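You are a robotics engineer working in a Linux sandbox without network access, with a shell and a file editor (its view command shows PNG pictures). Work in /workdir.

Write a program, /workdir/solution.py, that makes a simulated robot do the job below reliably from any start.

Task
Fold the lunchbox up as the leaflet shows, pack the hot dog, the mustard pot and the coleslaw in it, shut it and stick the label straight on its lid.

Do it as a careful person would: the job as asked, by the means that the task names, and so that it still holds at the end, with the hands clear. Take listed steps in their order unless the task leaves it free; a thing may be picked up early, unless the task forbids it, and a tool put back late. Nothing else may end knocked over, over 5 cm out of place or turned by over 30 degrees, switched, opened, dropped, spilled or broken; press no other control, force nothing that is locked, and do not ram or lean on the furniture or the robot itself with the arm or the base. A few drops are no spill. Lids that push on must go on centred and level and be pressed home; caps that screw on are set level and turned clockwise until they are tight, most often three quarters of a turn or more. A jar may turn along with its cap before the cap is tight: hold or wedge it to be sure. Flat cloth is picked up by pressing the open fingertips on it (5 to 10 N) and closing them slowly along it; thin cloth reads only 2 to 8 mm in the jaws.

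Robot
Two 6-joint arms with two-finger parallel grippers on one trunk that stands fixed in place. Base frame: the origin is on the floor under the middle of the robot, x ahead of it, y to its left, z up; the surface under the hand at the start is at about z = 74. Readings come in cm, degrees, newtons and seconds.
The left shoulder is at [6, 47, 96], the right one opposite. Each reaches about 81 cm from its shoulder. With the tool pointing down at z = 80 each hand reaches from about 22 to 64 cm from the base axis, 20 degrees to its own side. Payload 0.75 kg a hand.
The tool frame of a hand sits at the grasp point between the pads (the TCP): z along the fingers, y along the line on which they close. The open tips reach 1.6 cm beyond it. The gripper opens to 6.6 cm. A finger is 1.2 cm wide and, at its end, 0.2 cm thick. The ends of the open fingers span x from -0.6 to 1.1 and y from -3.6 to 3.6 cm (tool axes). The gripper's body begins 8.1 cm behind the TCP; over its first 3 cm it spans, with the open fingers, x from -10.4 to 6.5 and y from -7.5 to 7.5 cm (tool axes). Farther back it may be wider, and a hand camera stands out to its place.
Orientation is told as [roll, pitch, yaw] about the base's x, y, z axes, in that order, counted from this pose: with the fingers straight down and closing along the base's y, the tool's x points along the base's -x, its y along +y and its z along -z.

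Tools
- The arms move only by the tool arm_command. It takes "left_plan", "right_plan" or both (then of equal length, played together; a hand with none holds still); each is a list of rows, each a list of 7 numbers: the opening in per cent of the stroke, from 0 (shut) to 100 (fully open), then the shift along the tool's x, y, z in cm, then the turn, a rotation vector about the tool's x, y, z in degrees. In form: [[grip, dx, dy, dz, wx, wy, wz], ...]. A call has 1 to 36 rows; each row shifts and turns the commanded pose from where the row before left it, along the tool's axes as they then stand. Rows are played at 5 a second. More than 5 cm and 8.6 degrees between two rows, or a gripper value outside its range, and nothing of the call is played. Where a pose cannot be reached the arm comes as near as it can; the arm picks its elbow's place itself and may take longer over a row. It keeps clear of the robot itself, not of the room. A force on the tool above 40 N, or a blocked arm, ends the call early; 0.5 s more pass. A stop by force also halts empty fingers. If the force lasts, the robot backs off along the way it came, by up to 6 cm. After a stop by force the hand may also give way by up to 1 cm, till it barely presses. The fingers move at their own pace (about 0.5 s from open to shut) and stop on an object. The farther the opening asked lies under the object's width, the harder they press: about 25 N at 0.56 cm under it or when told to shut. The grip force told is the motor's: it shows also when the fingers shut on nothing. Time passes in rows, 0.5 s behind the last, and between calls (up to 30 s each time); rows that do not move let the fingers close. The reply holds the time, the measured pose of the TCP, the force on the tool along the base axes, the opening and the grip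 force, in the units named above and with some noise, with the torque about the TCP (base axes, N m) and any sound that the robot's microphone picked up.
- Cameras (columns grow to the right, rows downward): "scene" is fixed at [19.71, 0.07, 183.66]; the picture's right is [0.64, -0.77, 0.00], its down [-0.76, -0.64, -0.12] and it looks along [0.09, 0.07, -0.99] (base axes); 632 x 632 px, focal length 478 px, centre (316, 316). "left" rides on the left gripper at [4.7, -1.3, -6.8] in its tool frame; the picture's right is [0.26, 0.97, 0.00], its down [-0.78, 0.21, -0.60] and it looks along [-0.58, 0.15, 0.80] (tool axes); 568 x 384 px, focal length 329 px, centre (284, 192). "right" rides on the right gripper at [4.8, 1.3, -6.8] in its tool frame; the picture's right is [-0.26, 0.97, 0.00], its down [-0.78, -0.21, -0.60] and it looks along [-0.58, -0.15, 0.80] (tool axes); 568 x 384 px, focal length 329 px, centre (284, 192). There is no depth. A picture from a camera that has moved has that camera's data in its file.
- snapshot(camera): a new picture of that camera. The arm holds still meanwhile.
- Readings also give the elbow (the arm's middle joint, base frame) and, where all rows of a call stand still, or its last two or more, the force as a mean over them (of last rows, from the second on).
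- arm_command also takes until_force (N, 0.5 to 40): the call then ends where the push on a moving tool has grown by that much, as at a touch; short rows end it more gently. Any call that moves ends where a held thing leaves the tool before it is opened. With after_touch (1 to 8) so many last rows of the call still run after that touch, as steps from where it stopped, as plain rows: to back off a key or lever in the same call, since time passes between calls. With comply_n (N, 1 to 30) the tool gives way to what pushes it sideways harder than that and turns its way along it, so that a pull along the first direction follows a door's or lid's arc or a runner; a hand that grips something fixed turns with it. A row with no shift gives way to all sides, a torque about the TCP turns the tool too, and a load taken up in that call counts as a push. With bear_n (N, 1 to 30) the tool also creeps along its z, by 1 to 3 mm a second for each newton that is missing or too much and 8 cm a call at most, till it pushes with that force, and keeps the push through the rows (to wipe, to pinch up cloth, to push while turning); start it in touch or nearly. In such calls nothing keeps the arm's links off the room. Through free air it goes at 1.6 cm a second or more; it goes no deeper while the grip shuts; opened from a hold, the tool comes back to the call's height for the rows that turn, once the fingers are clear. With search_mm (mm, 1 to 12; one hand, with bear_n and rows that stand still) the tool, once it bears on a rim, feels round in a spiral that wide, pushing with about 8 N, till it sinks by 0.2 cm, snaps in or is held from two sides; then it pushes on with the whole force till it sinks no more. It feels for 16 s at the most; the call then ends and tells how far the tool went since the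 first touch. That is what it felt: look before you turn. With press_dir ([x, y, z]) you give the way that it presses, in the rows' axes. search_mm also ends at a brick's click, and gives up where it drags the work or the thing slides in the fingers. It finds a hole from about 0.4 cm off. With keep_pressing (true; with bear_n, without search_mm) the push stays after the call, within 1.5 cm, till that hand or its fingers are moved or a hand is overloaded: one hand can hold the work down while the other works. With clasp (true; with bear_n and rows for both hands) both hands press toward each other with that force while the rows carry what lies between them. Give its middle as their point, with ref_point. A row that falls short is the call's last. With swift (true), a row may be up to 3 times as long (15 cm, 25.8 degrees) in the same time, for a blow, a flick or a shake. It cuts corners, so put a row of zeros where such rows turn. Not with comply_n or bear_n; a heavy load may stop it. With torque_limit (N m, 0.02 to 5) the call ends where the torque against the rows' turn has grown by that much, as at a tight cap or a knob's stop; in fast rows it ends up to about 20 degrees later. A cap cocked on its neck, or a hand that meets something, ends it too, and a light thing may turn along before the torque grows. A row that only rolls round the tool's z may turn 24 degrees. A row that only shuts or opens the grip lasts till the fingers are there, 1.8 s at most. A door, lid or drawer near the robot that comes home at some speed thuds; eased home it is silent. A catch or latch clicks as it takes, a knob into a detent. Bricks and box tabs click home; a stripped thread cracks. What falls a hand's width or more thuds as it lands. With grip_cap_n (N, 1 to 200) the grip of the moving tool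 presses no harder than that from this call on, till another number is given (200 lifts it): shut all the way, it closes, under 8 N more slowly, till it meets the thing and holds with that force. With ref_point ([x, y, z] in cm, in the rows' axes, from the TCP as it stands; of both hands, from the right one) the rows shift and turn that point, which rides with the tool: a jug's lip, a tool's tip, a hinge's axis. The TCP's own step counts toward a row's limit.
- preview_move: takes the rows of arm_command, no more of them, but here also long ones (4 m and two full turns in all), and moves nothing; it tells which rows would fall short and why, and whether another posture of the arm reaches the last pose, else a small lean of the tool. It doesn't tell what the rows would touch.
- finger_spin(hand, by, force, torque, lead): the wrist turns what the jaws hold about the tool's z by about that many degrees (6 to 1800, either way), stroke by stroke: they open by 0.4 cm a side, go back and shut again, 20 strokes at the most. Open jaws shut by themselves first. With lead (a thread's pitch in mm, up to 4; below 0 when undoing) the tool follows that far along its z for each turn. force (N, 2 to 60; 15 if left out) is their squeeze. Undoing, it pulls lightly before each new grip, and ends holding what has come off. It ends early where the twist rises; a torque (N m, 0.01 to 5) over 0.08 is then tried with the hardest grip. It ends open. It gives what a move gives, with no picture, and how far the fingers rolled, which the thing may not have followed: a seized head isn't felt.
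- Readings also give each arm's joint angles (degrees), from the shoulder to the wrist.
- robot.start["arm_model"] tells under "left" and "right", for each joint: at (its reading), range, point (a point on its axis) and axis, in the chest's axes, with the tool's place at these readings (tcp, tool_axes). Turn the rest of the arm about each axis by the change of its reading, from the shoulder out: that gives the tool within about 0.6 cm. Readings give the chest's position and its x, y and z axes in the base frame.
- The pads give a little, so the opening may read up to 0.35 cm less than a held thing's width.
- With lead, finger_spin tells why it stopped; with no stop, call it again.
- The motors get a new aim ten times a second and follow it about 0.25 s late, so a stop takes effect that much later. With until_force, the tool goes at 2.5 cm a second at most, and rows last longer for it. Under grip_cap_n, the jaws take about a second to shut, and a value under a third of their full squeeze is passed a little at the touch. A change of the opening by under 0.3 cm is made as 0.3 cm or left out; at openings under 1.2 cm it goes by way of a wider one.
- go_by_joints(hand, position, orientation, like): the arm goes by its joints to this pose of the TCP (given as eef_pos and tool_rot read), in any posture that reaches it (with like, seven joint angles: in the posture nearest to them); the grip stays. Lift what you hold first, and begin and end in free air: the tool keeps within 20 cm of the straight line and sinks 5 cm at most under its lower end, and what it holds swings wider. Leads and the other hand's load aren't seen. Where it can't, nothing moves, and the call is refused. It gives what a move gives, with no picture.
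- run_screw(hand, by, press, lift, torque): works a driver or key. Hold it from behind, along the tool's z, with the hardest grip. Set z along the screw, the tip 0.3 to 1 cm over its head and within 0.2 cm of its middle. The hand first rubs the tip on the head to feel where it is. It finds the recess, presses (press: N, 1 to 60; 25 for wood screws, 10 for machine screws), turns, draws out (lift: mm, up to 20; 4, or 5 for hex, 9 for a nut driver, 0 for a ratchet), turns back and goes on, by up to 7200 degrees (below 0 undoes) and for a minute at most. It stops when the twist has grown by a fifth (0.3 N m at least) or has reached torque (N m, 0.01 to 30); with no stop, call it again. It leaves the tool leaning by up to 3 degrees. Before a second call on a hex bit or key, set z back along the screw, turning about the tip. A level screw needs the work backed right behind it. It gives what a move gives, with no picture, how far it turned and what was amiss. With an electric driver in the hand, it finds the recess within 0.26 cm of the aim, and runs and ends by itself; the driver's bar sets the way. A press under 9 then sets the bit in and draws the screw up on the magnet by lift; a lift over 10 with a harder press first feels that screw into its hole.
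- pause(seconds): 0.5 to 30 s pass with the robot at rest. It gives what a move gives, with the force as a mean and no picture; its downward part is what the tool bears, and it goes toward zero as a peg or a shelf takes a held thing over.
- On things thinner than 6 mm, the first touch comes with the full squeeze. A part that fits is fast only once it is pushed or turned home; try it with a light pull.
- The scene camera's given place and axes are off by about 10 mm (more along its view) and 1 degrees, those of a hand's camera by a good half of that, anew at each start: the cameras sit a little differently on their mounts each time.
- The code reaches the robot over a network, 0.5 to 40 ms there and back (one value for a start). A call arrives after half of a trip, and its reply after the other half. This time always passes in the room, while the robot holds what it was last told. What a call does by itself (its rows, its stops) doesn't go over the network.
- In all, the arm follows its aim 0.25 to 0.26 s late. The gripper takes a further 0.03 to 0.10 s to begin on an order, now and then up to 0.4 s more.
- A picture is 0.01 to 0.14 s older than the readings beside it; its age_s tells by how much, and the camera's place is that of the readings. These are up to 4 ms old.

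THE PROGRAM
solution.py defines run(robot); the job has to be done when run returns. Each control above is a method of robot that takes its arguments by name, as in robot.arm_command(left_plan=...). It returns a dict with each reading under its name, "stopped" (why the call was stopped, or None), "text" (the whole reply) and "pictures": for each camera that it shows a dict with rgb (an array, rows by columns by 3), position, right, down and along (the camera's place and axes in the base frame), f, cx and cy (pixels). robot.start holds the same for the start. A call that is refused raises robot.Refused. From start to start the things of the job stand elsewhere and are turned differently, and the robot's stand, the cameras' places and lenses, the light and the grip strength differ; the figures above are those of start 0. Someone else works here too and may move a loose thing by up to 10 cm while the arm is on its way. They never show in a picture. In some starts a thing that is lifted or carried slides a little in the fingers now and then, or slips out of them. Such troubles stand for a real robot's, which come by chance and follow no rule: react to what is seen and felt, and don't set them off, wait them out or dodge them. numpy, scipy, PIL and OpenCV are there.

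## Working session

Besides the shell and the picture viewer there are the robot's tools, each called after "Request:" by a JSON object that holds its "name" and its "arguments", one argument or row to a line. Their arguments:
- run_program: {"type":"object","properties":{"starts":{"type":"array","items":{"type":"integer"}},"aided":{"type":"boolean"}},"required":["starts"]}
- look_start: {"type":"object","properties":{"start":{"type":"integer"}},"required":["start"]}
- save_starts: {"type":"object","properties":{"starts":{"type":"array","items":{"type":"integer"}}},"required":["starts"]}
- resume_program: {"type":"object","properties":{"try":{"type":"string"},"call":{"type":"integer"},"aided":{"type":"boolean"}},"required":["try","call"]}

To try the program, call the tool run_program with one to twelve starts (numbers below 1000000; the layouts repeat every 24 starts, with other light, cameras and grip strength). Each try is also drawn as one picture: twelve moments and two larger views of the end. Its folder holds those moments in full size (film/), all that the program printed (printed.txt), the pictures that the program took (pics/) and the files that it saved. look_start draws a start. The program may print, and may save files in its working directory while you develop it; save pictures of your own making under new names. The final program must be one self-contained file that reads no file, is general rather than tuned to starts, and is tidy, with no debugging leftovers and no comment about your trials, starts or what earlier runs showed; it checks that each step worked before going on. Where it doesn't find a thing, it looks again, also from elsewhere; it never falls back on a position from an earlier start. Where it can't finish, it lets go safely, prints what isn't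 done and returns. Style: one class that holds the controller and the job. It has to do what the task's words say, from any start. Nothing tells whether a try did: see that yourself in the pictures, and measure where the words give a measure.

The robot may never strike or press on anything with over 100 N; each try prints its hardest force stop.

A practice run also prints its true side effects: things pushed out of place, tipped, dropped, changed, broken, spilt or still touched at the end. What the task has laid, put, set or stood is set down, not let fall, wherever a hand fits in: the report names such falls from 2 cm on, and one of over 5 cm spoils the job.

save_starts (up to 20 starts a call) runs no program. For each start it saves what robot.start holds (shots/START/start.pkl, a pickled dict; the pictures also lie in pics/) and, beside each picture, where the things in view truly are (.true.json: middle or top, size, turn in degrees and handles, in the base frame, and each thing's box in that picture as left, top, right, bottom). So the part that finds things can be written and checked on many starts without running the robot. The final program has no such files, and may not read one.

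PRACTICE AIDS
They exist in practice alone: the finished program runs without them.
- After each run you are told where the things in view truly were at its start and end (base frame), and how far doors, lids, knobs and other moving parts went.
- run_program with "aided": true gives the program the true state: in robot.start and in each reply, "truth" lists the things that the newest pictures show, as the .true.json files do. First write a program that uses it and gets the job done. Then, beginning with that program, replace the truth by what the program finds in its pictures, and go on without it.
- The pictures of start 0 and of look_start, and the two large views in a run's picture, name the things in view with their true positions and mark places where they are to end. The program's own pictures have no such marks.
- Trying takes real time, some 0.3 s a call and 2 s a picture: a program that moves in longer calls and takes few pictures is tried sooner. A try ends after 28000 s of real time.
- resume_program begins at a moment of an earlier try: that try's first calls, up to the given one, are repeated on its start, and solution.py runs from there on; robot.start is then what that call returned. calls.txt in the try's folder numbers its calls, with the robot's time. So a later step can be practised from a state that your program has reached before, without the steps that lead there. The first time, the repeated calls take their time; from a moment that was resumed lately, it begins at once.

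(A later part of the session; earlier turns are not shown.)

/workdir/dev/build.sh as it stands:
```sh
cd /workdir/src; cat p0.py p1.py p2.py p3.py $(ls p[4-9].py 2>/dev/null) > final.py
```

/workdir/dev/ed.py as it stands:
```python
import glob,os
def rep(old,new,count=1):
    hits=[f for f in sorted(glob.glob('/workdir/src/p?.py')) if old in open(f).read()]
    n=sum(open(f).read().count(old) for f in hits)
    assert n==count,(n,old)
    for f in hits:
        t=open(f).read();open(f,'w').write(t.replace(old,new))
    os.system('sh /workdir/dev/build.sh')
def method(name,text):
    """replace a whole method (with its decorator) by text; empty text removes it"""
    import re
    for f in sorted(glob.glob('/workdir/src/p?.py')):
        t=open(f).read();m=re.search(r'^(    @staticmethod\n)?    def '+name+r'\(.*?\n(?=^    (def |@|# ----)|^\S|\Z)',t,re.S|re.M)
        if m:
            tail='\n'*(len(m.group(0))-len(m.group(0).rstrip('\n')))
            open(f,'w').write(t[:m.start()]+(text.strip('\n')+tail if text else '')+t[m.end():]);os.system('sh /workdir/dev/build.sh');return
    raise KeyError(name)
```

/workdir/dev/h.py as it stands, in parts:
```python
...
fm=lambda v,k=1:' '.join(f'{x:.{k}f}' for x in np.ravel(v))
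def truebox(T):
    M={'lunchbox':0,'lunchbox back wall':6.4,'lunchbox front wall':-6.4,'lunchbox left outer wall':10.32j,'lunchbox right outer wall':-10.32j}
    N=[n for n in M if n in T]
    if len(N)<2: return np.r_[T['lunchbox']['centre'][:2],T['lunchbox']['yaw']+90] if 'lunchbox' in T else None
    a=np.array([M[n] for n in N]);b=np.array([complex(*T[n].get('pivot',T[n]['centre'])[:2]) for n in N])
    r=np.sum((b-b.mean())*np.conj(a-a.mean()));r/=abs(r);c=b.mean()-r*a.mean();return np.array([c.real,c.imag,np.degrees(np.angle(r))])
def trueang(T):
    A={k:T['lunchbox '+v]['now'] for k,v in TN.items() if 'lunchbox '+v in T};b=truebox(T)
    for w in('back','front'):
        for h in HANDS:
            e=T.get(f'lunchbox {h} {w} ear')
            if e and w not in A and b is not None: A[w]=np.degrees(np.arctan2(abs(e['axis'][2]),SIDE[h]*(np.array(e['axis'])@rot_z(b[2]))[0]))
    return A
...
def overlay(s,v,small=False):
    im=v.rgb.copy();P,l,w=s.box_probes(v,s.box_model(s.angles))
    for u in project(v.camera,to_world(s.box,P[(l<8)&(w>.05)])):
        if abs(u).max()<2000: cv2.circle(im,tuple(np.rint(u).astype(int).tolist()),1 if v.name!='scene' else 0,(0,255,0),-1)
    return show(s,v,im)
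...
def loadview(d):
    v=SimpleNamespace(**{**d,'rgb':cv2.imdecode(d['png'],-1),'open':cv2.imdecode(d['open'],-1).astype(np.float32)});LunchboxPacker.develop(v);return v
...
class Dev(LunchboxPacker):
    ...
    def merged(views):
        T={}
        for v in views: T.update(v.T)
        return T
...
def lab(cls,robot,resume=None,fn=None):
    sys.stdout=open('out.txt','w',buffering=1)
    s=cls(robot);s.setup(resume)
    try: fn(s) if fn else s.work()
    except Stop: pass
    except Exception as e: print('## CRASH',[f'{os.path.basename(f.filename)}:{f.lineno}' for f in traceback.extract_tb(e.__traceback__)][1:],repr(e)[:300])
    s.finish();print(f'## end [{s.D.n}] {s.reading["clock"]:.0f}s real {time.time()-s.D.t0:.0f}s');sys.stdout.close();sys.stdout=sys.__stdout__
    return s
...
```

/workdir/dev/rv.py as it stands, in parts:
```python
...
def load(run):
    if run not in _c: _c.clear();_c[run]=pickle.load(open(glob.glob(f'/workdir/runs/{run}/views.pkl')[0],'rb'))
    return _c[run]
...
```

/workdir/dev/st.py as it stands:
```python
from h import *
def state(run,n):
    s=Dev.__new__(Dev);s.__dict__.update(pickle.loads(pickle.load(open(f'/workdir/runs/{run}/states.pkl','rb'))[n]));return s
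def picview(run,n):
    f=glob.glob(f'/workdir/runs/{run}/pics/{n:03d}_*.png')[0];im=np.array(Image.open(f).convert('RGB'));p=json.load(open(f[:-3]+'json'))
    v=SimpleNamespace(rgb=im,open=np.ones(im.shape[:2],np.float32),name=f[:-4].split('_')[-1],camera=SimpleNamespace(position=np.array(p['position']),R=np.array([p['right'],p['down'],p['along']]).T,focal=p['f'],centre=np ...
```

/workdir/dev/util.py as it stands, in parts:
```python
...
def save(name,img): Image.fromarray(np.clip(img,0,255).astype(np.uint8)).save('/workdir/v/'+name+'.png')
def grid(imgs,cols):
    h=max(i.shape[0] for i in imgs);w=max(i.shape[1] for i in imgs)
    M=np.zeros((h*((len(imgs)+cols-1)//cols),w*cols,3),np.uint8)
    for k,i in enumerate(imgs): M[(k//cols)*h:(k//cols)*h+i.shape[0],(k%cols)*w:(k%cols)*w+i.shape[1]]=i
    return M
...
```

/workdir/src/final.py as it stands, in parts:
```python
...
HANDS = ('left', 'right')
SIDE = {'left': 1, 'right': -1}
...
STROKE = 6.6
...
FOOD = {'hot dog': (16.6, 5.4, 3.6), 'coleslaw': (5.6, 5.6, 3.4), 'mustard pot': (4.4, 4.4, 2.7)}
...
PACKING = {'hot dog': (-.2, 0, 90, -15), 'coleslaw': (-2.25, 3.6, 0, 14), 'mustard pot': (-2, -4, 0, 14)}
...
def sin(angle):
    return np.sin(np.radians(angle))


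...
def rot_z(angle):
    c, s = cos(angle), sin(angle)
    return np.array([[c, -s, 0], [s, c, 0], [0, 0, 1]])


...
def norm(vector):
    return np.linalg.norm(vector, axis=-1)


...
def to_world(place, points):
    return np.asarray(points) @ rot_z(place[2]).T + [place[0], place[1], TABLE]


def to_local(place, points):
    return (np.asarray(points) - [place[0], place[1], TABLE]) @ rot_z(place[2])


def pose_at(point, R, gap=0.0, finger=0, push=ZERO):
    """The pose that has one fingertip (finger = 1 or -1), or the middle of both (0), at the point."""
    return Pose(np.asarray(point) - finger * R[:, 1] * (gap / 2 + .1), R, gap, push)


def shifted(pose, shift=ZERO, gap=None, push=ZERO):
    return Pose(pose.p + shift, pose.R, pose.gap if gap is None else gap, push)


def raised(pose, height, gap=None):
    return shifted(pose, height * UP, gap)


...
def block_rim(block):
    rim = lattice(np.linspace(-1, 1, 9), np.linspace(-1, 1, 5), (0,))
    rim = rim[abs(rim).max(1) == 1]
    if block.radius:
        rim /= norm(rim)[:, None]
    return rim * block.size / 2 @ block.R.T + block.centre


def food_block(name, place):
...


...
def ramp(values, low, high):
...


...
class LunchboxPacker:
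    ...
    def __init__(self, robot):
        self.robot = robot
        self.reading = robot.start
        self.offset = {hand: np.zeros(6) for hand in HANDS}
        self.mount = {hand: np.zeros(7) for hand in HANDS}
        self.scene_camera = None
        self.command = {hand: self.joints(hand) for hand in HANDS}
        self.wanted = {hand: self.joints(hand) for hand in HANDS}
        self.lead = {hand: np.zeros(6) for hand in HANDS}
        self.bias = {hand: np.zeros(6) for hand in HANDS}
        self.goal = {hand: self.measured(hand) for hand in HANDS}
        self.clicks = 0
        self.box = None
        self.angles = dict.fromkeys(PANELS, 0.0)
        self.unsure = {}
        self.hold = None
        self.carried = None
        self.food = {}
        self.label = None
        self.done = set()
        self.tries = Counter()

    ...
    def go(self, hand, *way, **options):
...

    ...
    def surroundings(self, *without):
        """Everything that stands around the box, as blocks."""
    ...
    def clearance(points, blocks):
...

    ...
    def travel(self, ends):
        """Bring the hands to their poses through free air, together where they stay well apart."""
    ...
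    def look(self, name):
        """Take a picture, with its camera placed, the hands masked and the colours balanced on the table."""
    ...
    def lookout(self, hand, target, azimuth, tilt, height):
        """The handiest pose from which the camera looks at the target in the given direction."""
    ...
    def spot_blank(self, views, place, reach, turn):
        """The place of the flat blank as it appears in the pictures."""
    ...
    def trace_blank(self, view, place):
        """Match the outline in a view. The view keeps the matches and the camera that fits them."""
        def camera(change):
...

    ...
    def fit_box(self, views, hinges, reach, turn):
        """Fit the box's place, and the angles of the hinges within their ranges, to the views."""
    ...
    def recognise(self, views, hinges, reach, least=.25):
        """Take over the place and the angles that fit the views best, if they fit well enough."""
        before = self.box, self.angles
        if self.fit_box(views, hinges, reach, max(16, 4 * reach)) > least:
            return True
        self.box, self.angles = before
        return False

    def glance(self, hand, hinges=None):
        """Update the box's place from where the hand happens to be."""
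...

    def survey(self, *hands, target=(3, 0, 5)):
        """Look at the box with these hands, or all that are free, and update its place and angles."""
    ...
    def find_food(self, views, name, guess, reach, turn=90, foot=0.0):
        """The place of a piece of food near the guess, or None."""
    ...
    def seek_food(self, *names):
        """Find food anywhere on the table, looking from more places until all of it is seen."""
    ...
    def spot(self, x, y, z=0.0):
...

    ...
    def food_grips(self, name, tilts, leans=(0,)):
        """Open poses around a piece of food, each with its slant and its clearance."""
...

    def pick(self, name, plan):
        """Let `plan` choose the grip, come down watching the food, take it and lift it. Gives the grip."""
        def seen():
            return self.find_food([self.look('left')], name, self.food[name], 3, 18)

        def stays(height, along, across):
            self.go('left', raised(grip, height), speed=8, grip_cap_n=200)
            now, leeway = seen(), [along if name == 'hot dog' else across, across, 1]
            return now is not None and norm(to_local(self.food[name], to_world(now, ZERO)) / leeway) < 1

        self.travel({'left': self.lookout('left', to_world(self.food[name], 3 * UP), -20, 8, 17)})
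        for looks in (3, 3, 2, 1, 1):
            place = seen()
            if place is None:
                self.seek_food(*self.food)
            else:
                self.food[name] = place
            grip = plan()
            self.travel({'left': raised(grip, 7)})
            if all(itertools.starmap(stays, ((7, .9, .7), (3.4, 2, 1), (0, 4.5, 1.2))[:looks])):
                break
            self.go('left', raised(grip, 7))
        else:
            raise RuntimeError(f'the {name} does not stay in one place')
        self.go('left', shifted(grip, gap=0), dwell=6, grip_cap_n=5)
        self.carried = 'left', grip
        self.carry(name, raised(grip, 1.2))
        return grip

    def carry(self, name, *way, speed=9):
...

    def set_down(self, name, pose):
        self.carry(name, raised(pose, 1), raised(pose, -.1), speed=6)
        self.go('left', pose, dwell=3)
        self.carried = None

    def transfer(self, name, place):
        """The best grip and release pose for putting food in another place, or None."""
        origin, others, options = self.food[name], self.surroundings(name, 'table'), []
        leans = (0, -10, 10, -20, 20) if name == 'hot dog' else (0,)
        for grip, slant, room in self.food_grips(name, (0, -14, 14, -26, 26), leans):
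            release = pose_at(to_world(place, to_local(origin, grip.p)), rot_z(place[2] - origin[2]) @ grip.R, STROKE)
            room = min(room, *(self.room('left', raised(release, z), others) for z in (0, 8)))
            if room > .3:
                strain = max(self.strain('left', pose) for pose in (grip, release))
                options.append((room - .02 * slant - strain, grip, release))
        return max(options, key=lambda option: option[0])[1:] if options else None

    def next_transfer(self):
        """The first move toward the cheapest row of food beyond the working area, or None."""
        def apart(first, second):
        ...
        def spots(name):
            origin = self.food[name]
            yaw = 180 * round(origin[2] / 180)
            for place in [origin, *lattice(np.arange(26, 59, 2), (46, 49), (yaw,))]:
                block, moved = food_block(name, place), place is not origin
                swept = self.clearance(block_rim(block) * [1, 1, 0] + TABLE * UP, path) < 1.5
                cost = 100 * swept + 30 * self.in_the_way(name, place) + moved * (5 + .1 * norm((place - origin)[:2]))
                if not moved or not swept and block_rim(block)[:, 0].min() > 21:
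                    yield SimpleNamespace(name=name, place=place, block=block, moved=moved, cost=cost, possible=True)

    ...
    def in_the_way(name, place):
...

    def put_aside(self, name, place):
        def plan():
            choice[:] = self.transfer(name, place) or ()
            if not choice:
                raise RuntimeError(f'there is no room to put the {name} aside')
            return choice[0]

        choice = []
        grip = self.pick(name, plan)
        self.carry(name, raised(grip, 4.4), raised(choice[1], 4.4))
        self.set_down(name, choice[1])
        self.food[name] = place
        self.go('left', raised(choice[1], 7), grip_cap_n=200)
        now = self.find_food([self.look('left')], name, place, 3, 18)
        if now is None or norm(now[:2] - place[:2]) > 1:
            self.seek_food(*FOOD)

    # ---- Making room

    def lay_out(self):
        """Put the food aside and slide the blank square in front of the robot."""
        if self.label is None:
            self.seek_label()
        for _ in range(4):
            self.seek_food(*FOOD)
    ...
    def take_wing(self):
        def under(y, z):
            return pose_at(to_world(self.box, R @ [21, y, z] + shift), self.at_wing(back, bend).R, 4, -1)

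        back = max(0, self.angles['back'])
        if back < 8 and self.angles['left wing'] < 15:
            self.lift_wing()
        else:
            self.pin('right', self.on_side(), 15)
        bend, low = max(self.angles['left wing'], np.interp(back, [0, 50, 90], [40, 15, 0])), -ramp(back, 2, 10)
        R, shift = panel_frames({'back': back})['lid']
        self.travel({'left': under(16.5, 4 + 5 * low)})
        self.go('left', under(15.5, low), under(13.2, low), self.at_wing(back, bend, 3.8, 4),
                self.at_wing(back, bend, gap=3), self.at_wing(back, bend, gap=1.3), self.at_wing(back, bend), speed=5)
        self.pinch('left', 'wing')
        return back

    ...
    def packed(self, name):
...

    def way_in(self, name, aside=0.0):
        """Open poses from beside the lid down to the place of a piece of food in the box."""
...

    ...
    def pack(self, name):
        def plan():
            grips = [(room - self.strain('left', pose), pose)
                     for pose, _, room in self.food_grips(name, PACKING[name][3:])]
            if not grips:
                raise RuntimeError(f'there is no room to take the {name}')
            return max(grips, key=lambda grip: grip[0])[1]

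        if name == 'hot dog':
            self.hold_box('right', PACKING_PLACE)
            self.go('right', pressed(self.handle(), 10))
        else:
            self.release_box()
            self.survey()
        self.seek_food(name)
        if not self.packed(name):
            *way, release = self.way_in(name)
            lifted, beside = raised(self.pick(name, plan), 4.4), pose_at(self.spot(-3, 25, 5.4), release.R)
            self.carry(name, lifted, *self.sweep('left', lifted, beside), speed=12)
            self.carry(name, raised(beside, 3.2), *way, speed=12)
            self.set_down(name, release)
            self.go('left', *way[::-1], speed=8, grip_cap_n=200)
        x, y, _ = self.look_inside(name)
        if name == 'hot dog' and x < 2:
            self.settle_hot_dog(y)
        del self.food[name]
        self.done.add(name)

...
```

```bash
cd /workdir; cat src/p2.py; cat dev/rv.py
```

```text
    # ---- Pictures

    def look(self, name):
        """Take a picture, with its camera placed, the hands masked and the colours balanced on the table."""
        picture = self.call('snapshot', camera=name)['pictures'][name]
        axes = Rotation.from_matrix(np.stack([picture[key] for key in ('right', 'down', 'along')], 1)).as_matrix()
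        view = SimpleNamespace(name=name, rgb=np.asarray(picture['rgb']), camera=SimpleNamespace(
            position=np.array(picture['position'], float), R=axes, focal=picture['f'],
            centre=np.array([picture['cx'], picture['cy']]) - .5))
        if name in HANDS:
            view.joints, view.told = self.joints(name), view.camera
            view.camera = self.hand_camera(view, self.offset[name], self.mount[name])
        elif self.scene_camera:
            view.camera = self.scene_camera
        view.open = np.ones(view.rgb.shape[:2], np.float32)
        for hand in HANDS:
            for part in np.split(hand_points(hand, self.measured(hand)), HAND_SHAPE[hand][2])[:2 if hand == name else None]:
                part = part[(part - view.camera.position) @ view.camera.R[:, 2] > 1]
                if len(part) > 2:
                    cv2.fillConvexPoly(view.open, cv2.convexHull(project(view.camera, part).astype(np.int32)), 0)
        self.develop(view)
        return view

    @staticmethod
    def hand_camera(view, offset, mount):
        """Where a hand's camera truly was, given the errors of the joints and of its mount."""
        told_tcp, told_axes = forward(view.name, view.joints)
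        tcp, axes = forward(view.name, view.joints + offset)
        return SimpleNamespace(position=tcp + axes @ ((view.told.position - told_tcp) @ told_axes + mount[:3]),
                               R=axes @ rot_vector(mount[3:6]) @ told_axes.T @ view.told.R,
                               focal=view.told.focal * (1 + mount[6] / 100), centre=view.told.centre)

    @staticmethod
    def develop(view):
        """Add balanced colours, and a map that is 1 on card, -1 on the table and 0 on anything dark."""
        camera, colours = view.camera, blur(view.rgb.astype(np.float32), .7)
        pixels = np.dstack(np.meshgrid(np.arange(colours.shape[1]), np.arange(colours.shape[0])))
        rays = np.dstack([(pixels - camera.centre) / camera.focal, np.ones(colours.shape[:2])]) @ camera.R.T
        ground = camera.position + rays * (TABLE - camera.position[2]) / np.minimum(rays[..., 2:], -1e-3)
        view.bench = (ground[..., 0] > 8) & (ground[..., 0] < 64) & (abs(ground[..., 1] - 3) < 50)
        table = colours[view.bench][::7] if view.bench.mean() > .03 else colours.reshape(-1, 3)[::7]
        white = np.median(table[table.sum(1) >= .93 * np.percentile(table.sum(1), 97)], axis=0)
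        view.colours = colours / np.maximum(white, 60).astype(np.float32)
        view.light = view.colours.mean(2) + .015
        view.warm = (view.colours[..., 0] - view.colours[..., 2]) / (3 * view.light)
        card = ramp(view.warm - .05 * ramp(view.light, .5, .3), .05, .08)
        view.card = (card - (1 - card) * ramp(view.light, .45, .6)) * view.open

    def viewpoint(self, hand, target, R, height):
        """The open hand with these axes, at this height, looking at the target as nearly as it can."""
        gaze, camera = R @ GAZE[hand], R @ (CAMERA[hand] - TIP)
        point = target - gaze * (target[2] - TABLE - height - camera[2]) / gaze[2] - camera
        point[0] = np.clip(point[0], 24, 54)
        for share in np.linspace(0, 1, 21):
            pose = pose_at(point + ([34, 24 * SIDE[hand], point[2]] - point) * share, R, STROKE)
            if self.room(hand, pose, []) > 0 and self.solve(hand, pose)[2] > 40:
                break
        return pose

    def lookout(self, hand, target, azimuth, tilt, height):
        """The handiest pose from which the camera looks at the target in the given direction."""
        blocks = self.surroundings() + self.card_blocks()
        neighbour = cKDTree(hand_points(OTHER[hand], self.goal[OTHER[hand]]))
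        straighten = Rotation.align_vectors([UP, [0, 1, 0]], [GAZE[hand], [0, 1, 0]], [100, 1])[0].as_matrix()

        def merit(pose):
            room = self.room(hand, pose, blocks)
            if room < -50:
                return -1e6
            room = min(room, neighbour.query(hand_points(hand, pose))[0].min() - 2)
            miss = norm(np.cross(target - pose.p, pose.R @ GAZE[hand]))
            effort = abs(self.solve(hand, pose) - self.wanted[hand]).max() + .3 * abs(self.solve(hand, pose)[5])
            return 100 * min(room, 3) - 15 * miss - effort

        return max((self.viewpoint(hand, target, aim(azimuth, tilt, spin) @ straighten, height + extra)
                    for spin in (0, -45, 45, -90, 90, -135, 135) for extra in (0, 7)),
                   key=lambda pose: merit(pose) - 6 * pose.p[2])

    @staticmethod
    def rate(view, layers, probes, places):
        """For each place of a thing, the weighted sum of the picture's layers at the thing's probes."""
        points, layer, weights = probes
        camera, height, width = view.camera, *layers.shape[1:]
        scores = np.zeros(len(places))
        for yaw in np.unique(places[:, 2]):
            chosen = places[:, 2] == yaw
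            origins = (np.c_[places[chosen, :2], np.full(chosen.sum(), TABLE)] - camera.position) @ camera.R
            x, y, z = (origins.T[:, :, None].astype(np.float32)
                       + (points @ rot_z(yaw).T @ camera.R).T[:, None].astype(np.float32))
            zoom = np.float32(camera.focal) / np.maximum(z, .01)
            columns = np.rint(x * zoom + np.float32(camera.centre[0])).astype(np.int32)
            rows = np.rint(y * zoom + np.float32(camera.centre[1])).astype(np.int32)
            inside = (columns >= 0) & (columns < width) & (rows >= 0) & (rows < height)
            scores[chosen] = (layers.take(((layer * height + rows) * width + columns) * inside) * inside) @ weights
        return scores

    def best_place(self, clues, place, reach, step, turn=0, turn_step=1):
        """Search a grid of places. A clue is a view with its layers and probes."""
        shifts, turns = (size * np.arange(-round(span / size), round(span / size) + 1)
                         for span, size in ((reach, step), (turn, turn_step)))
        places = lattice(shifts, shifts, turns) + place
        scores = sum(self.rate(*clue, places) for clue in clues) - 1e-6 * norm(places - place)
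        return places[scores.argmax()], scores.max()

    @staticmethod
    def scale(view, point):
        """Pixels per cm at the point."""
        return view.camera.focal / max(norm(point - view.camera.position), 15)

    # ---- Calibration on the flat blank

    def spot_blank(self, views, place, reach, turn):
        """The place of the flat blank as it appears in the pictures."""
        points = np.vstack([marks.face for marks in MARKS.values()] + [(OUTLINE + 1.2 * OUTWARD)[::3]])
        weights = np.concatenate([np.full(len(marks.face), marks.area) for marks in MARKS.values()])
        weights = np.r_[weights, np.full(len(points) - len(weights), -3.0)]
        maps = [(view, blur(view.card * view.bench, .5 * self.scale(view, to_world(place, ZERO)))[None])
                for view in views]
        for every, grid in ((2, (reach, 2, turn, 6)), (1, (2, .5, 6, 1.5))):
            place, _ = self.best_place([(*card, (points[::every], 0, weights[::every])) for card in maps], place, *grid)
        return place

    @staticmethod
    def outline_seen(place, camera):
        """The blank's outline as a camera sees it: the lower edge on the near side, else the upper."""
        points, outward = to_world(place, OUTLINE), OUTWARD @ rot_z(place[2]).T
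        points[:, 2] += .3 * (((camera.position - points) * outward).sum(1) < 0)
        return points, outward

    def outline_matches(self, view, camera, place, reach):
        """Find the step from card to table within some pixels of each point of the outline."""
        points, outward = self.outline_seen(place, camera)
        pixels = project(camera, points)
        normals = (project(camera, points + .1 * np.cross(UP, outward)) - pixels)[:, ::-1] * [1, -1]
        side = np.sign((normals * (project(camera, points + .1 * outward) - pixels)).sum(1))
        normals *= (side / (norm(normals) + 1e-9))[:, None]
        steps = np.arange(-reach - 5, reach + 5.1, .5)
        warm, light = (sample(image, pixels[:, None] + normals[:, None] * steps[:, None])
                       for image in (view.warm, view.light))
        drop = (warm[:, :-8] - warm[:, 8:])[:, 6:-6]
        clean = ((minimum_filter1d(light, 21, axis=1)[:, 10:-10] > .24) & (light[:, :-20] > .38)
                 & (light[:, 20:] > .85 * light[:, :-20]))
        score = (drop + (warm[:, :-4] - warm[:, 4:])[:, 8:-8]) * clean
        index, peak = np.arange(len(points)), np.clip(score.argmax(1), 1, score.shape[1] - 2)
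        good = (drop[index, peak] > .045) & clean[index, peak - 1] & clean[index, peak + 1]
        before, top, after = (score[index, peak + k] for k in (-1, 0, 1))
        found = steps[10 + peak] + .5 * np.clip(.5 * (before - after) / np.minimum(before - 2 * top + after, -1e-6),
                                                -1, 1)
        return index[good], (pixels + normals * found[:, None])[good], normals[good]

    def trace_blank(self, view, place):
        """Match the outline in a view. The view keeps the matches and the camera that fits them."""
        def camera(change):
            turn = rot_vector(change[3:])
            return SimpleNamespace(position=middle + turn @ (view.camera.position - middle) + change[:3],
                                   R=turn @ view.camera.R, focal=view.camera.focal, centre=view.camera.centre)

        def misfit(change):
            return np.r_[((project(camera(change), points) - pixels) * normals).sum(1), .18 * noise * change]

        middle, change = to_world(place, ZERO), np.zeros(6)
        scale = self.scale(view, middle)
        for span, noise in ((round(1.8 * scale), .4 * scale), (round(scale), .2 * scale), (5, 1), (3, .5)):
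            index, pixels, normals = self.outline_matches(view, camera(change), place, span)
            if len(index) < 30:
                return False
            points = self.outline_seen(place, view.camera)[0][index]
            fit = least_squares(misfit, change, loss='cauchy', f_scale=noise)
            change = fit.x
        good = abs(fit.fun[:-6]) < 1
        view.matches, view.fitted = (to_local(place, points[good]), pixels[good], normals[good]), camera(change)
        return good.sum() >= 50 and good.mean() > .65

    def fit_arms(self, views):
        """Find the errors of joints and camera mounts, and the blank's place, that agree with most views."""
        def misfit(view, values):
            own, (points, pixels, normals) = values[13 * HANDS.index(view.name):], view.matches
            seen = project(self.hand_camera(view, own[:6], own[6:13]), to_world(self.box + values[26:], points))
            return .4 * ((seen - pixels) * normals).sum(1)

        spread = np.tile([.7, .5, .6, 2.5, 1.5, 2.5, .5, .5, .5, .5, .5, .3, .4], 2)
        while all(sum(view.name == hand for view in views) >= 4 for hand in HANDS):
            values = least_squares(lambda x: np.concatenate([x[:26] / spread, *(misfit(view, x) for view in views)]),
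                                   np.zeros(29)).x
            errors = [np.sqrt(np.mean(misfit(view, values) ** 2)) for view in views]
            if max(errors) < .8:
                self.box = self.box + values[26:]
                for hand, own in zip(HANDS, values[:26].reshape(2, 13)):
                    self.offset[hand], self.mount[hand] = own[:6], own[6:]
                return
            del views[np.argmax(errors)]
        raise RuntimeError('too few pictures of the blank agree')

    def calibrate(self):
        """Use the flat blank as a target to learn where the hands and the cameras truly are."""
        for hand in HANDS:
            self.anchor(hand, self.parked(hand))
        overviews, views = [self.look('scene')], []
        self.box = self.spot_blank(overviews, BLANK_PLACE, 30, 60)
        for hand in ('right', 'left'):
            side = SIDE[hand]
            for azimuth, tilt, roll, height in ((60, 5, 0, 24), (50, 30, -85, 17), (100, 15, -25, 13),
                                                (75, -8, 20, 13), (100, 30, 95, 17), (45, 15, 60, 22)):
                R = aim(-side * azimuth, tilt, -side * roll)
                self.travel({hand: self.viewpoint(hand, self.spot(9, 3 * side), R, height)})
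                views.append(self.look(hand))
                if height > 20:
                    overviews.append(views[-1])
                    self.box = self.spot_blank(overviews, self.box, 16, 60)
            self.travel({hand: self.parked(hand)})
        scene = self.look('scene')
        before, place = (self.spot_blank([view], self.box, 8, 0) for view in (overviews[0], scene))
        if norm(place[:2] - before[:2]) > 2.5 and self.trace_blank(scene, place):
            raise RuntimeError('the blank has moved')
        self.fit_arms([view for view in views if self.trace_blank(view, self.spot_blank([view], self.box, 4, 6))])
        for view in views:
            view.camera = self.hand_camera(view, self.offset[view.name], self.mount[view.name])
        self.fit_arms([view for view in views if self.trace_blank(view, self.box)])
        if self.trace_blank(scene, place):
            scene.fitted.position = to_world(self.box, to_local(place, scene.fitted.position))
            scene.fitted.R = rot_z(self.box[2] - place[2]) @ scene.fitted.R
            self.scene_camera = scene.fitted
        self.done.add('calibrated')

    # ---- Seeing the box

    @staticmethod
    def edge_maps(view):
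        """Edges on and around card in eight directions, and where the picture is not hidden by the robot."""
        known = 1 - grow(cv2.morphologyEx(1 - abs(view.card), cv2.MORPH_OPEN, np.ones((5, 5), np.uint8)), 3)
        near = known * grow(ramp(view.card, 0, 1), 3)
        slopes = [np.gradient(blur(image, .7)) for image in (np.log(view.light + .06), 2.5 * view.warm)]
        across = [np.sqrt(sum((dx * np.float32(cos(22.5 * k)) + dy * np.float32(sin(22.5 * k))) ** 2
                              for dy, dx in slopes)) for k in range(8)]
        strength = [np.maximum(across[(k + 4) % 8] - 1.5 * across[k] - .006, 0) for k in range(8)]
        return [edge / (edge + .03) * near for edge in strength], known

    def box_layers(self, view, width):
        """The edge maps, widened to so many cm and negative where there is no edge, and the card map."""
        if not hasattr(view, 'edges'):
            view.edges, view.known = self.edge_maps(view)
        scale = self.scale(view, self.spot(0, 0, 4))
        pixels = width * scale
        return np.array([blur(grow(edge, .5 * pixels), .7 * pixels) - .25 * view.known for edge in view.edges]
                        + [blur(np.minimum(view.card, view.bench), max(pixels, .5 * scale))])

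    @staticmethod
    def box_model(angles):
        """Points on the folded box with their weighted edge directions, then with their face normals."""
        frames = panel_frames(angles)
        rims, alongs, faces, normals = [], [], [], []
        for name, (R, shift) in frames.items():
            marks = MARKS[name]
            rims.append(marks.rim @ R.T + shift)
            alongs.append(marks.along @ R.T * np.where(marks.crease, .8 * ramp(abs(angles[name]), 5, 45), 1)[:, None])
            faces.append(marks.face @ R.T + shift)
            normals.append(np.tile(R[:, 2] * marks.area, (len(marks.face), 1)))
        return frames, np.vstack(rims + faces), np.vstack(alongs), np.vstack(normals)

    def box_probes(self, view, model):
        """Those points of the model that the camera can see, each with its layer and weight."""
        frames, points, alongs, normals = model
        eye = to_local(self.box, view.camera.position)
        seen = np.ones(len(points), bool)
        for name, (R, shift) in frames.items():
            local, lens = (points - shift) @ R, (eye - shift) @ R
            behind = np.flatnonzero((local[:, 2] * lens[2] < 0) & (abs(local[:, 2]) > .2))
            hits = local[behind, :2] + (lens - local[behind])[:, :2] * local[behind, 2:] / (local[behind, 2:] - lens[2])
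            seen[behind[(hits @ MARKS[name].normals.T < MARKS[name].bounds + .1).all(1)]] = False
        rays = (points - eye) / norm(points - eye)[:, None]
        rim = points[:len(alongs)]
        run = project(view.camera, to_world(self.box, rim + .1 * alongs)) - project(view.camera, to_world(self.box, rim))
        layer = np.r_[np.rint(np.arctan2(run[:, 1], run[:, 0]) * 8 / np.pi).astype(int) % 8, np.full(len(normals), 8)]
        size = norm(eye - 4 * UP) / np.maximum(norm(points - eye), 10)
        weights = np.r_[norm(np.cross(alongs, rays[:len(rim)])) * size[:len(rim)],
                        .25 * abs((normals * rays[len(rim):]).sum(1)) * size[len(rim):] ** 2]
        return points[seen], layer[seen], weights[seen] * (.5 if view.name == 'scene' else 1)

    def fit_box(self, views, hinges, reach, turn):
        """Fit the box's place, and the angles of the hinges within their ranges, to the views."""
        def clues(angles):
            model = self.box_model(angles)
            return [(view, stack, self.box_probes(view, model)) for view, stack in zip(views, layers)]

        def merit(angles):
            return (sum(self.rate(*clue, self.box[None])[0] for clue in clues(angles))
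                    - .01 * sum(abs(angles[name] - expected[name]) for name in hinges))

        expected = dict(self.angles)
        for width, angle_step, angle_reach in ((1.0, 8, 200), (.45, 4, 200), (.2, 2, 6)):
            layers = [self.box_layers(view, width) for view in views]
            self.box, _ = self.best_place(clues(self.angles), self.box, reach, width, turn, 4 * width)
            for name, (low, high) in hinges.items():
                changes = [change for change in angle_step * np.arange(-25, 26)
                           if abs(change) <= angle_reach and low <= self.angles[name] + change <= high]
                options = [self.angles] + [{**self.angles, name: self.angles[name] + change} for change in changes]
                for child, (low, high) in hinges.items():
                    if PANELS[child].parent == name and PANELS[child].axis == PANELS[name].axis:
                        options += [{**self.angles, name: self.angles[name] + change, child: self.angles[child] - change}
                                    for change in changes if low <= self.angles[child] - change <= high]
                self.angles = max(options, key=merit)
            reach, turn = 1.5 * width, 6 * width
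        final = clues(self.angles)
        self.box, _ = self.best_place(final, self.box, .24, .08, 1.2, .3)
        scores = np.zeros(2)
        for view, stack, (points, layer, weights) in final:
            weights = weights * (layer < 8)
            scores += (self.rate(view, stack, (points, layer, weights), self.box[None])[0],
                       self.rate(view, view.known[None], (points, 0, weights), self.box[None])[0])
        return scores[0] / (scores[1] + 10)

"""offline replay of the finders"""
from h import *
from util import save
_c={}
def load(run):
    if run not in _c: _c.clear();_c[run]=pickle.load(open(glob.glob(f'/workdir/runs/{run}/views.pkl')[0],'rb'))
    return _c[run]
def mk(f):
    s=LunchboxPacker.__new__(LunchboxPacker);s.box=np.array(f['box']);s.angles=dict(f['angles']);s.done=f.get('done',set());return s
def get(run,n):
    V,F=load(run);f=next(f for f in F if f['views'][-1]==n);return mk(f),f,[loadview(V[k]) for k in f['views']]
gray=lambda a,lo=0,hi=1:np.dstack([np.clip((a-lo)/(hi-lo),0,1)*255]*3).astype(np.uint8)
def half(M,k=.5): return cv2.resize(M,None,fx=k,fy=k,interpolation=cv2.INTER_AREA)
if __name__=='__main__':
    ims=[]
    for a in sys.argv[2:]:
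        s,f,views=get(sys.argv[1],int(a));q=s.fit_box(views,f['hinges'],*f['a'],**f['k']);print(q,{SH[n]:round(s.angles[n]) for n in f['hinges']})
        ims+=[overlay(s,v) for v in views]
        if len(sys.argv)==3: ims+=[show(s,v,gray(v.card,-1,1)) for v in views]+[show(s,v,gray(np.max(v.edges,0)+.2*v.known)) for v in views]
    save('a',half(grid(ims,3),.7))
```

```bash
cd /workdir/dev; python3 - <<'EOF'
from st import *
from util import save
run='148_start99'
V,F=pickle.load(open(f'/workdir/runs/{run}/views.pkl','rb'))
s=state(run,175)
ims=[]
for f in F:
    if f['kind']=='box' and f['views'][-1] in (184,201):
        vs=[loadview(V[n]) for n in f['views']]
        T=Dev.merged(vs);s.box=truebox(T)+f['shift'];s.angles={**f['angles'],**trueang(T)}
        ims+=[overlay(s,v) for v in vs]
save('a',grid(ims,2))
EOF
```

```text
(no output)
```

View /workdir/v/a.png

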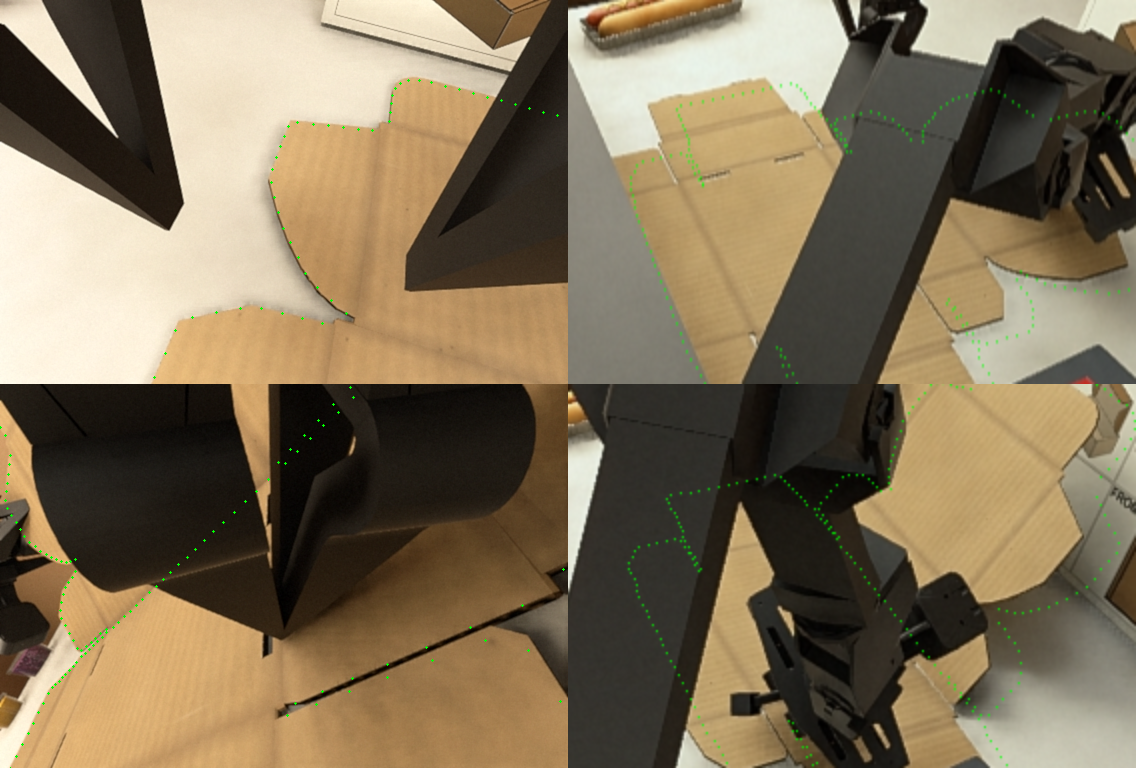

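```bash
cd /workdir/dev; grep -h calibrated ../runs/14[5-8]_*/out.txt | awk '{print $NF}' | sort | uniq -c; grep -l "scene False" ../runs/1[2-4]*/out.txt; python3 - <<'EOF'
from st import *
from util import save
run='148_start99'
V,F=pickle.load(open(f'/workdir/runs/{run}/views.pkl','rb'))
s=state(run,30)
ims=[]
for n in (3,30,171,175):
    v=loadview(V[n]);print(v.name,v.camera.position)
    if n>100: s=state(run,175)
    ims.append(overlay(s,v))
    place=s.spot_blank([v],s.box,8,0);print(n,s.box,place,s.trace_blank(v,place),len(v.matches[0]) if hasattr(v,'matches') else None)
    place=s.spot_blank([v],s.box,8,6);print(n,s.box,place,s.trace_blank(v,place),len(v.matches[0]) if hasattr(v,'matches') else None)
save('a',grid(ims,2))
EOF
```

```text
      1 False
     25 True
../runs/133_start50/out.txt
../runs/148_start99/out.txt
scene [  7.32 -65.04 134.31]
3 [ 28.17   5.04 -33.72] [ 31.67   7.54 -29.22] False None
3 [ 28.17   5.04 -33.72] [ 31.67   7.54 -29.22] False None
scene [  7.32 -65.04 134.31]
30 [ 28.17   5.04 -33.72] [ 32.17   9.04 -27.72] False 16
30 [ 28.17   5.04 -33.72] [ 31.67  10.54 -21.72] False 16
scene [  7.32 -65.04 134.31]
171 [30.12  6.8  -0.3 ] [28.62  8.8   1.2 ] True 227
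171 [30.12  6.8  -0.3 ] [28.62  8.8   1.2 ] True 227
scene [  7.32 -65.04 134.31]
175 [30.12  6.8  -0.3 ] [28.62  8.8   1.2 ] True 178
175 [30.12  6.8  -0.3 ] [28.62  8.8   1.2 ] True 178
```

View /workdir/v/a.png

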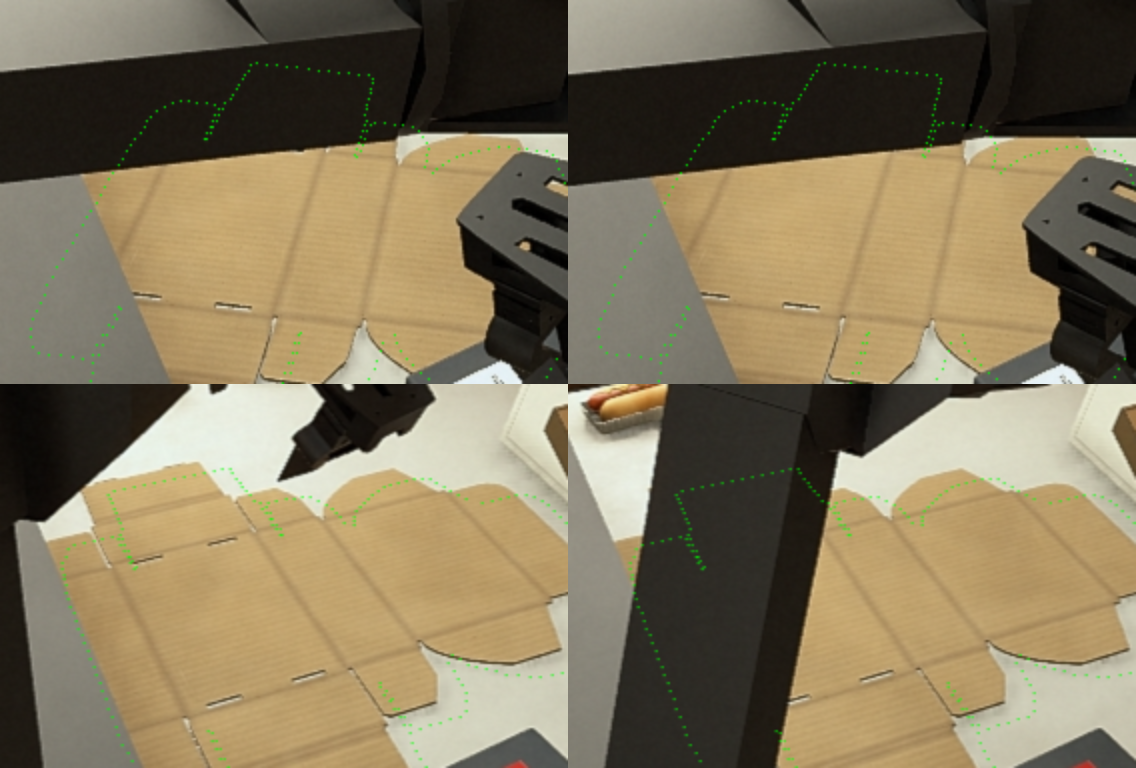

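```bash
cd /workdir/dev; cp ../src/final.py good148.py; python3 - <<'EOF'
from ed import *
rep('''        if self.trace_blank(scene, place):
            scene.fitted.position = to_world(self.box, to_local(place, scene.fitted.position))
            scene.fitted.R = rot_z(self.box[2] - place[2]) @ scene.fitted.R
            self.scene_camera = scene.fitted
        self.done.add('calibrated')
''','''        self.place_scene_camera(scene)
        self.done.add('calibrated')

    def place_scene_camera(self, view):
        """Place the scene camera by the picture that shows the most of the flat blank's outline."""
        place = self.spot_blank([view], self.box, 8, 0)
        if self.trace_blank(view, place) and len(view.matches[0]) > 1.3 * self.scene_matches:
            view.fitted.position = to_world(self.box, to_local(place, view.fitted.position))
            view.fitted.R = rot_z(self.box[2] - place[2]) @ view.fitted.R
            self.scene_camera, self.scene_matches = view.fitted, len(view.matches[0])
''')
rep('''        self.scene_camera = None
''','''        self.scene_camera = None
        self.scene_matches = 0
''')
rep('''        before = self.box, self.angles
        if self.fit_box(''','''        before, views = (self.box, self.angles), [view for view in views if view.name in HANDS or self.scene_camera]
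        if self.fit_box(''')
rep('''            self.seek_food(*FOOD)
            for move in itertools.islice(iter(self.next_transfer, None), 4):
                self.put_aside(*move)
            self.survey(target=(8, 0, 0))
''','''            self.sort_food(*FOOD)
            self.place_scene_camera(self.survey(target=(8, 0, 0))[-1])
''')
rep('''        bend, low = max(self.angles['left wing'], np.interp(back, [0, 50, 90], [40, 15, 0])), -ramp(back, 2, 10)
''','''        bend = max(self.angles['left wing'], np.interp(back, [0, 50, 90], [40, 15, 0]))
        low = ramp(back, 2, 10) * (5.4 * sin(min(self.angles['left wing'], 0)) - 1) - .6 * ramp(back, 20, 50)
''')
method('transfer','''    def transfer(self, name, place):
        """The best grip for moving food toward a place, the release pose, and where the food then lies; or None."""
        origin, others, options = self.food[name], self.surroundings(name, 'table'), []
        leans = (0, -10, 10, -20, 20) if name == 'hot dog' else (0,)
        for grip, slant, room in self.food_grips(name, (0, -14, 14, -26, 26), leans):
            end = place if self.can_lift(grip) else origin + [4.5, 2, 0]
            release = pose_at(to_world(end, to_local(origin, grip.p)), rot_z(end[2] - origin[2]) @ grip.R, STROKE)
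            room = min(room, self.clearance(block_rim(food_block(name, end)), others),
                       *(self.room('left', raised(release, z), others) for z in (0, 8)))
            if room > .3:
                strain = max(self.strain('left', pose) for pose in (grip, release))
                options.append((room - .02 * slant - strain + self.can_lift(grip), grip, release, end))
        return max(options, key=lambda option: option[0])[1:] if options else None
''')
rep('''    def pick(self, name, plan):''','''    @staticmethod
    def can_lift(grip):
        """Food would roll out of fingers that lean sideways, so these only draw it along the table."""
        return abs(grip.R[2, 1]) < .1

    def can_pack(self, name):
        return any(self.food_grips(name, PACKING[name][3:]))

    def pick(self, name, plan):''')
rep("self.carry(name, raised(grip, 1.2))","self.carry(name, raised(grip, 1.2 * self.can_lift(grip)))")
rep("self.carry(name, raised(pose, 1), raised(pose, -.1), speed=6)","self.carry(name, raised(pose, 1 * self.can_lift(pose)), raised(pose, -.1), speed=6)")
rep('''                cost = 100 * swept + 30 * self.in_the_way(name, place) + moved * (5 + .1 * norm((place - origin)[:2]))
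''','''                cost = 5 + .1 * norm((place - origin)[:2]) if moved else 60 * (not self.can_pack(name))
                cost += 100 * swept + 30 * self.in_the_way(name, place)
''')
rep('''        choice = []
        grip = self.pick(name, plan)
        self.carry(name, raised(grip, 4.4), raised(choice[1], 4.4))
        self.set_down(name, choice[1])
        self.food[name] = place
        self.go('left', raised(choice[1], 7), grip_cap_n=200)
        now = self.find_food([self.look('left')], name, place, 3, 18)
        if now is None or norm(now[:2] - place[:2]) > 1:
            self.seek_food(*FOOD)
''','''        choice = []
        height = 4.4 * self.can_lift(self.pick(name, plan))
        grip, release, end = choice
        self.carry(name, raised(grip, height), raised(release, height), speed=9 if height else 3)
        self.set_down(name, release)
        self.food[name] = end
        self.go('left', raised(release, 7), grip_cap_n=200)
        now = self.find_food([self.look('left')], name, end, 3, 18)
        if now is None or norm(now[:2] - end[:2]) > 1:
            self.seek_food(*self.food)

    def sort_food(self, *names):
        """Move the food until all of it is out of the way and easy to take."""
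        self.seek_food(*names)
        for move in itertools.islice(iter(self.next_transfer, None), 4):
            self.put_aside(*move)
''')
rep('''        if not self.packed(name):
            *way, release = self.way_in(name)
''','''        if not self.packed(name):
            if not self.can_pack(name):
                self.sort_food(*self.food)
            *way, release = self.way_in(name)
''')
EOF
cat mk.sh; cat dry.sh; python3 - <<'EOF'
from st import *
run='148_start99'
V,F=pickle.load(open(f'/workdir/runs/{run}/views.pkl','rb'))
s=state(run,175);s.scene_matches=0;s.__class__=LunchboxPacker
s.place_scene_camera(loadview(V[171]));print(s.scene_matches)
for f in F:
    if f['kind']=='box' and f['views'][-1] in (171,175,184,191,201):
      for use in (1,0):
        vs=[loadview(V[n]) for n in f['views']];T=Dev.merged(vs)
        vs[-1].camera=s.scene_camera
        if not use: vs=vs[:-1]
        s.box=truebox(T)+f['shift']+[.3,.4,-1.5];s.angles=dict(f['angles'])
        q=s.fit_box(vs,f['hinges'],*f['a']);print(f['views'][-1],use,round(q,2),fm(s.box-truebox(T)-f['shift']))
EOF
```

```text
# mk.sh RUN CALL 'class body lines'
cat > /workdir/solution.py <<EOT
import sys; sys.path.insert(0,'/workdir/dev')
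from h import *
class X(Dev):
    use=()
    def until(s,what): return s.tries[what]>=2+3*(what=='take stock')
$3
def run(robot): lab(X,robot,$( [ -n "$1" ] && echo "('$1',$2)" || echo None ))
EOT
cd /workdir/dev; export OMP_NUM_THREADS=1 OPENBLAS_NUM_THREADS=1; python3 dry2.py "$@" | sed 's/## end//; s/ real [0-9]*s//' | awk '/^[0-9]+  \[/{printf "%s;",$0;next}{print}'
227
171 1 0.39 0.0 -0.0 0.0
171 0 0.38 0.0 -0.0 0.0
175 1 0.39 -0.0 0.0 0.0
175 0 0.39 -0.0 0.0 0.0
184 1 0.34 0.0 0.0 0.0
184 0 0.32 0.0 0.0 0.0
191 1 0.35 0.0 0.0 0.0
191 0 0.32 0.2 -0.1 0.7
201 1 0.24 0.1 -0.2 -0.5
201 0 -0.11 4.0 -4.8 23.5
```

```bash
cd /workdir/runs; for d in 12[2-9]_* 13*_* 14*_*; do [ -f $d/out.txt ] && grep -A1 -E "fold_back:[0-9]+ L.* R\(" $d/out.txt | grep "fit.*true" | sed "s/^/$d /" | cut -c1-90; done | awk '{print $1,$4,$5,$6,$7,$8,$9,$10}' | sort -k2,2 | awk 'NR<=14||NR%8==0'
```

```text
148_start99 q0.10 true(40.7 6.6 -1.3) err(-1.8 1.4 1.6)
147_start105 q0.13 true(40.2 9.1 -3.8) err(-0.1 -0.4 -0.5)
148_start116 q0.13 true(40.1 9.1 -4.9) err(0.3 -0.2 0.0)
147_start98 q0.14 true(37.9 8.3 -9.5) err(0.0 -0.2 -0.7)
147_start108 q0.15 true(40.0 6.9 -4.5) err(0.0 0.0 0.2)
147_start111 q0.15 true(39.7 7.6 -4.9) err(-0.0 -0.2 -0.6)
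122_start4 q0.16 true(40.4 6.8 -4.6) err(-0.2 -0.0 -0.3)
147_start96 q0.16 true(40.2 7.5 -4.9) err(0.1 -0.0 0.1)
148_start109 q0.16 true(40.0 7.8 -6.1) err(-0.1 0.0 0.7)
122_start17 q0.17 true(40.3 7.3 -4.9) err(-0.0 0.0 0.4)
122_start20 q0.17 true(40.1 9.4 -5.2) err(0.0 0.0 0.0)
133_start36 q0.17 true(40.2 6.9 -4.7) err(0.1 -0.1 0.5)
124_start43 q0.18 true(39.9 7.1 -4.3) err(-0.0 0.0 0.1)
133_start33 q0.18 true(40.2 9.1 -4.4) err(-0.1 -0.5 -0.4)
148_start107 q0.18 true(40.1 6.8 -5.2) err(0.0 0.1 -0.3)
133_start27 q0.21 true(40.2 8.0 -5.4) err(0.1 -0.1 0.2)
147_start103 q0.27 true(40.0 7.1 -4.4) err(0.1 0.1 -0.1)
129_start45 q0.31 true(40.4 6.9 -5.8) err(0.0 0.2 -0.0)
122_start22 q0.35 true(40.3 7.5 -4.9) err(-0.1 -0.1 0.3)
```

```bash
cd /workdir/dev; python3 - <<'EOF'
from ed import *
method('glance','''    def glance(self, hand, hinges=None):
        """Update the box's place from where the hand is. If that fails, look from above and come back."""
        if not self.recognise([self.look(hand), self.look('scene')], hinges or {}, 3, .12):
            pose = self.goal[hand]
            self.go(hand, shifted(pose), raised(pose, 1.5))
            self.travel({hand: self.lookout(hand, self.spot(6, 0, 5), self.box[2] - 55 * SIDE[hand], 36, 26)})
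            if not self.recognise([self.look(hand)], hinges or {}, 5, .12):
                raise RuntimeError('the box is not where it should be')
            self.travel({hand: raised(pose, 1.5)})
            self.go(hand, shifted(pose), pose)
''')
EOF
cat > /workdir/solution.py <<'EOT'
import sys; sys.path.insert(0,'/workdir/dev')
from h import *
class X(Dev):
    use=()
    def until(s,what): return s.tries[what]>=3+2*(what=='take stock') or what=='fold the right ears'
    def recognise(s,views,hinges,reach,least=.25):
        if reach==3: return False
        return super().recognise(views,hinges,reach,least)
def run(robot): lab(X,robot)
EOT
```

```text
(no output)
```

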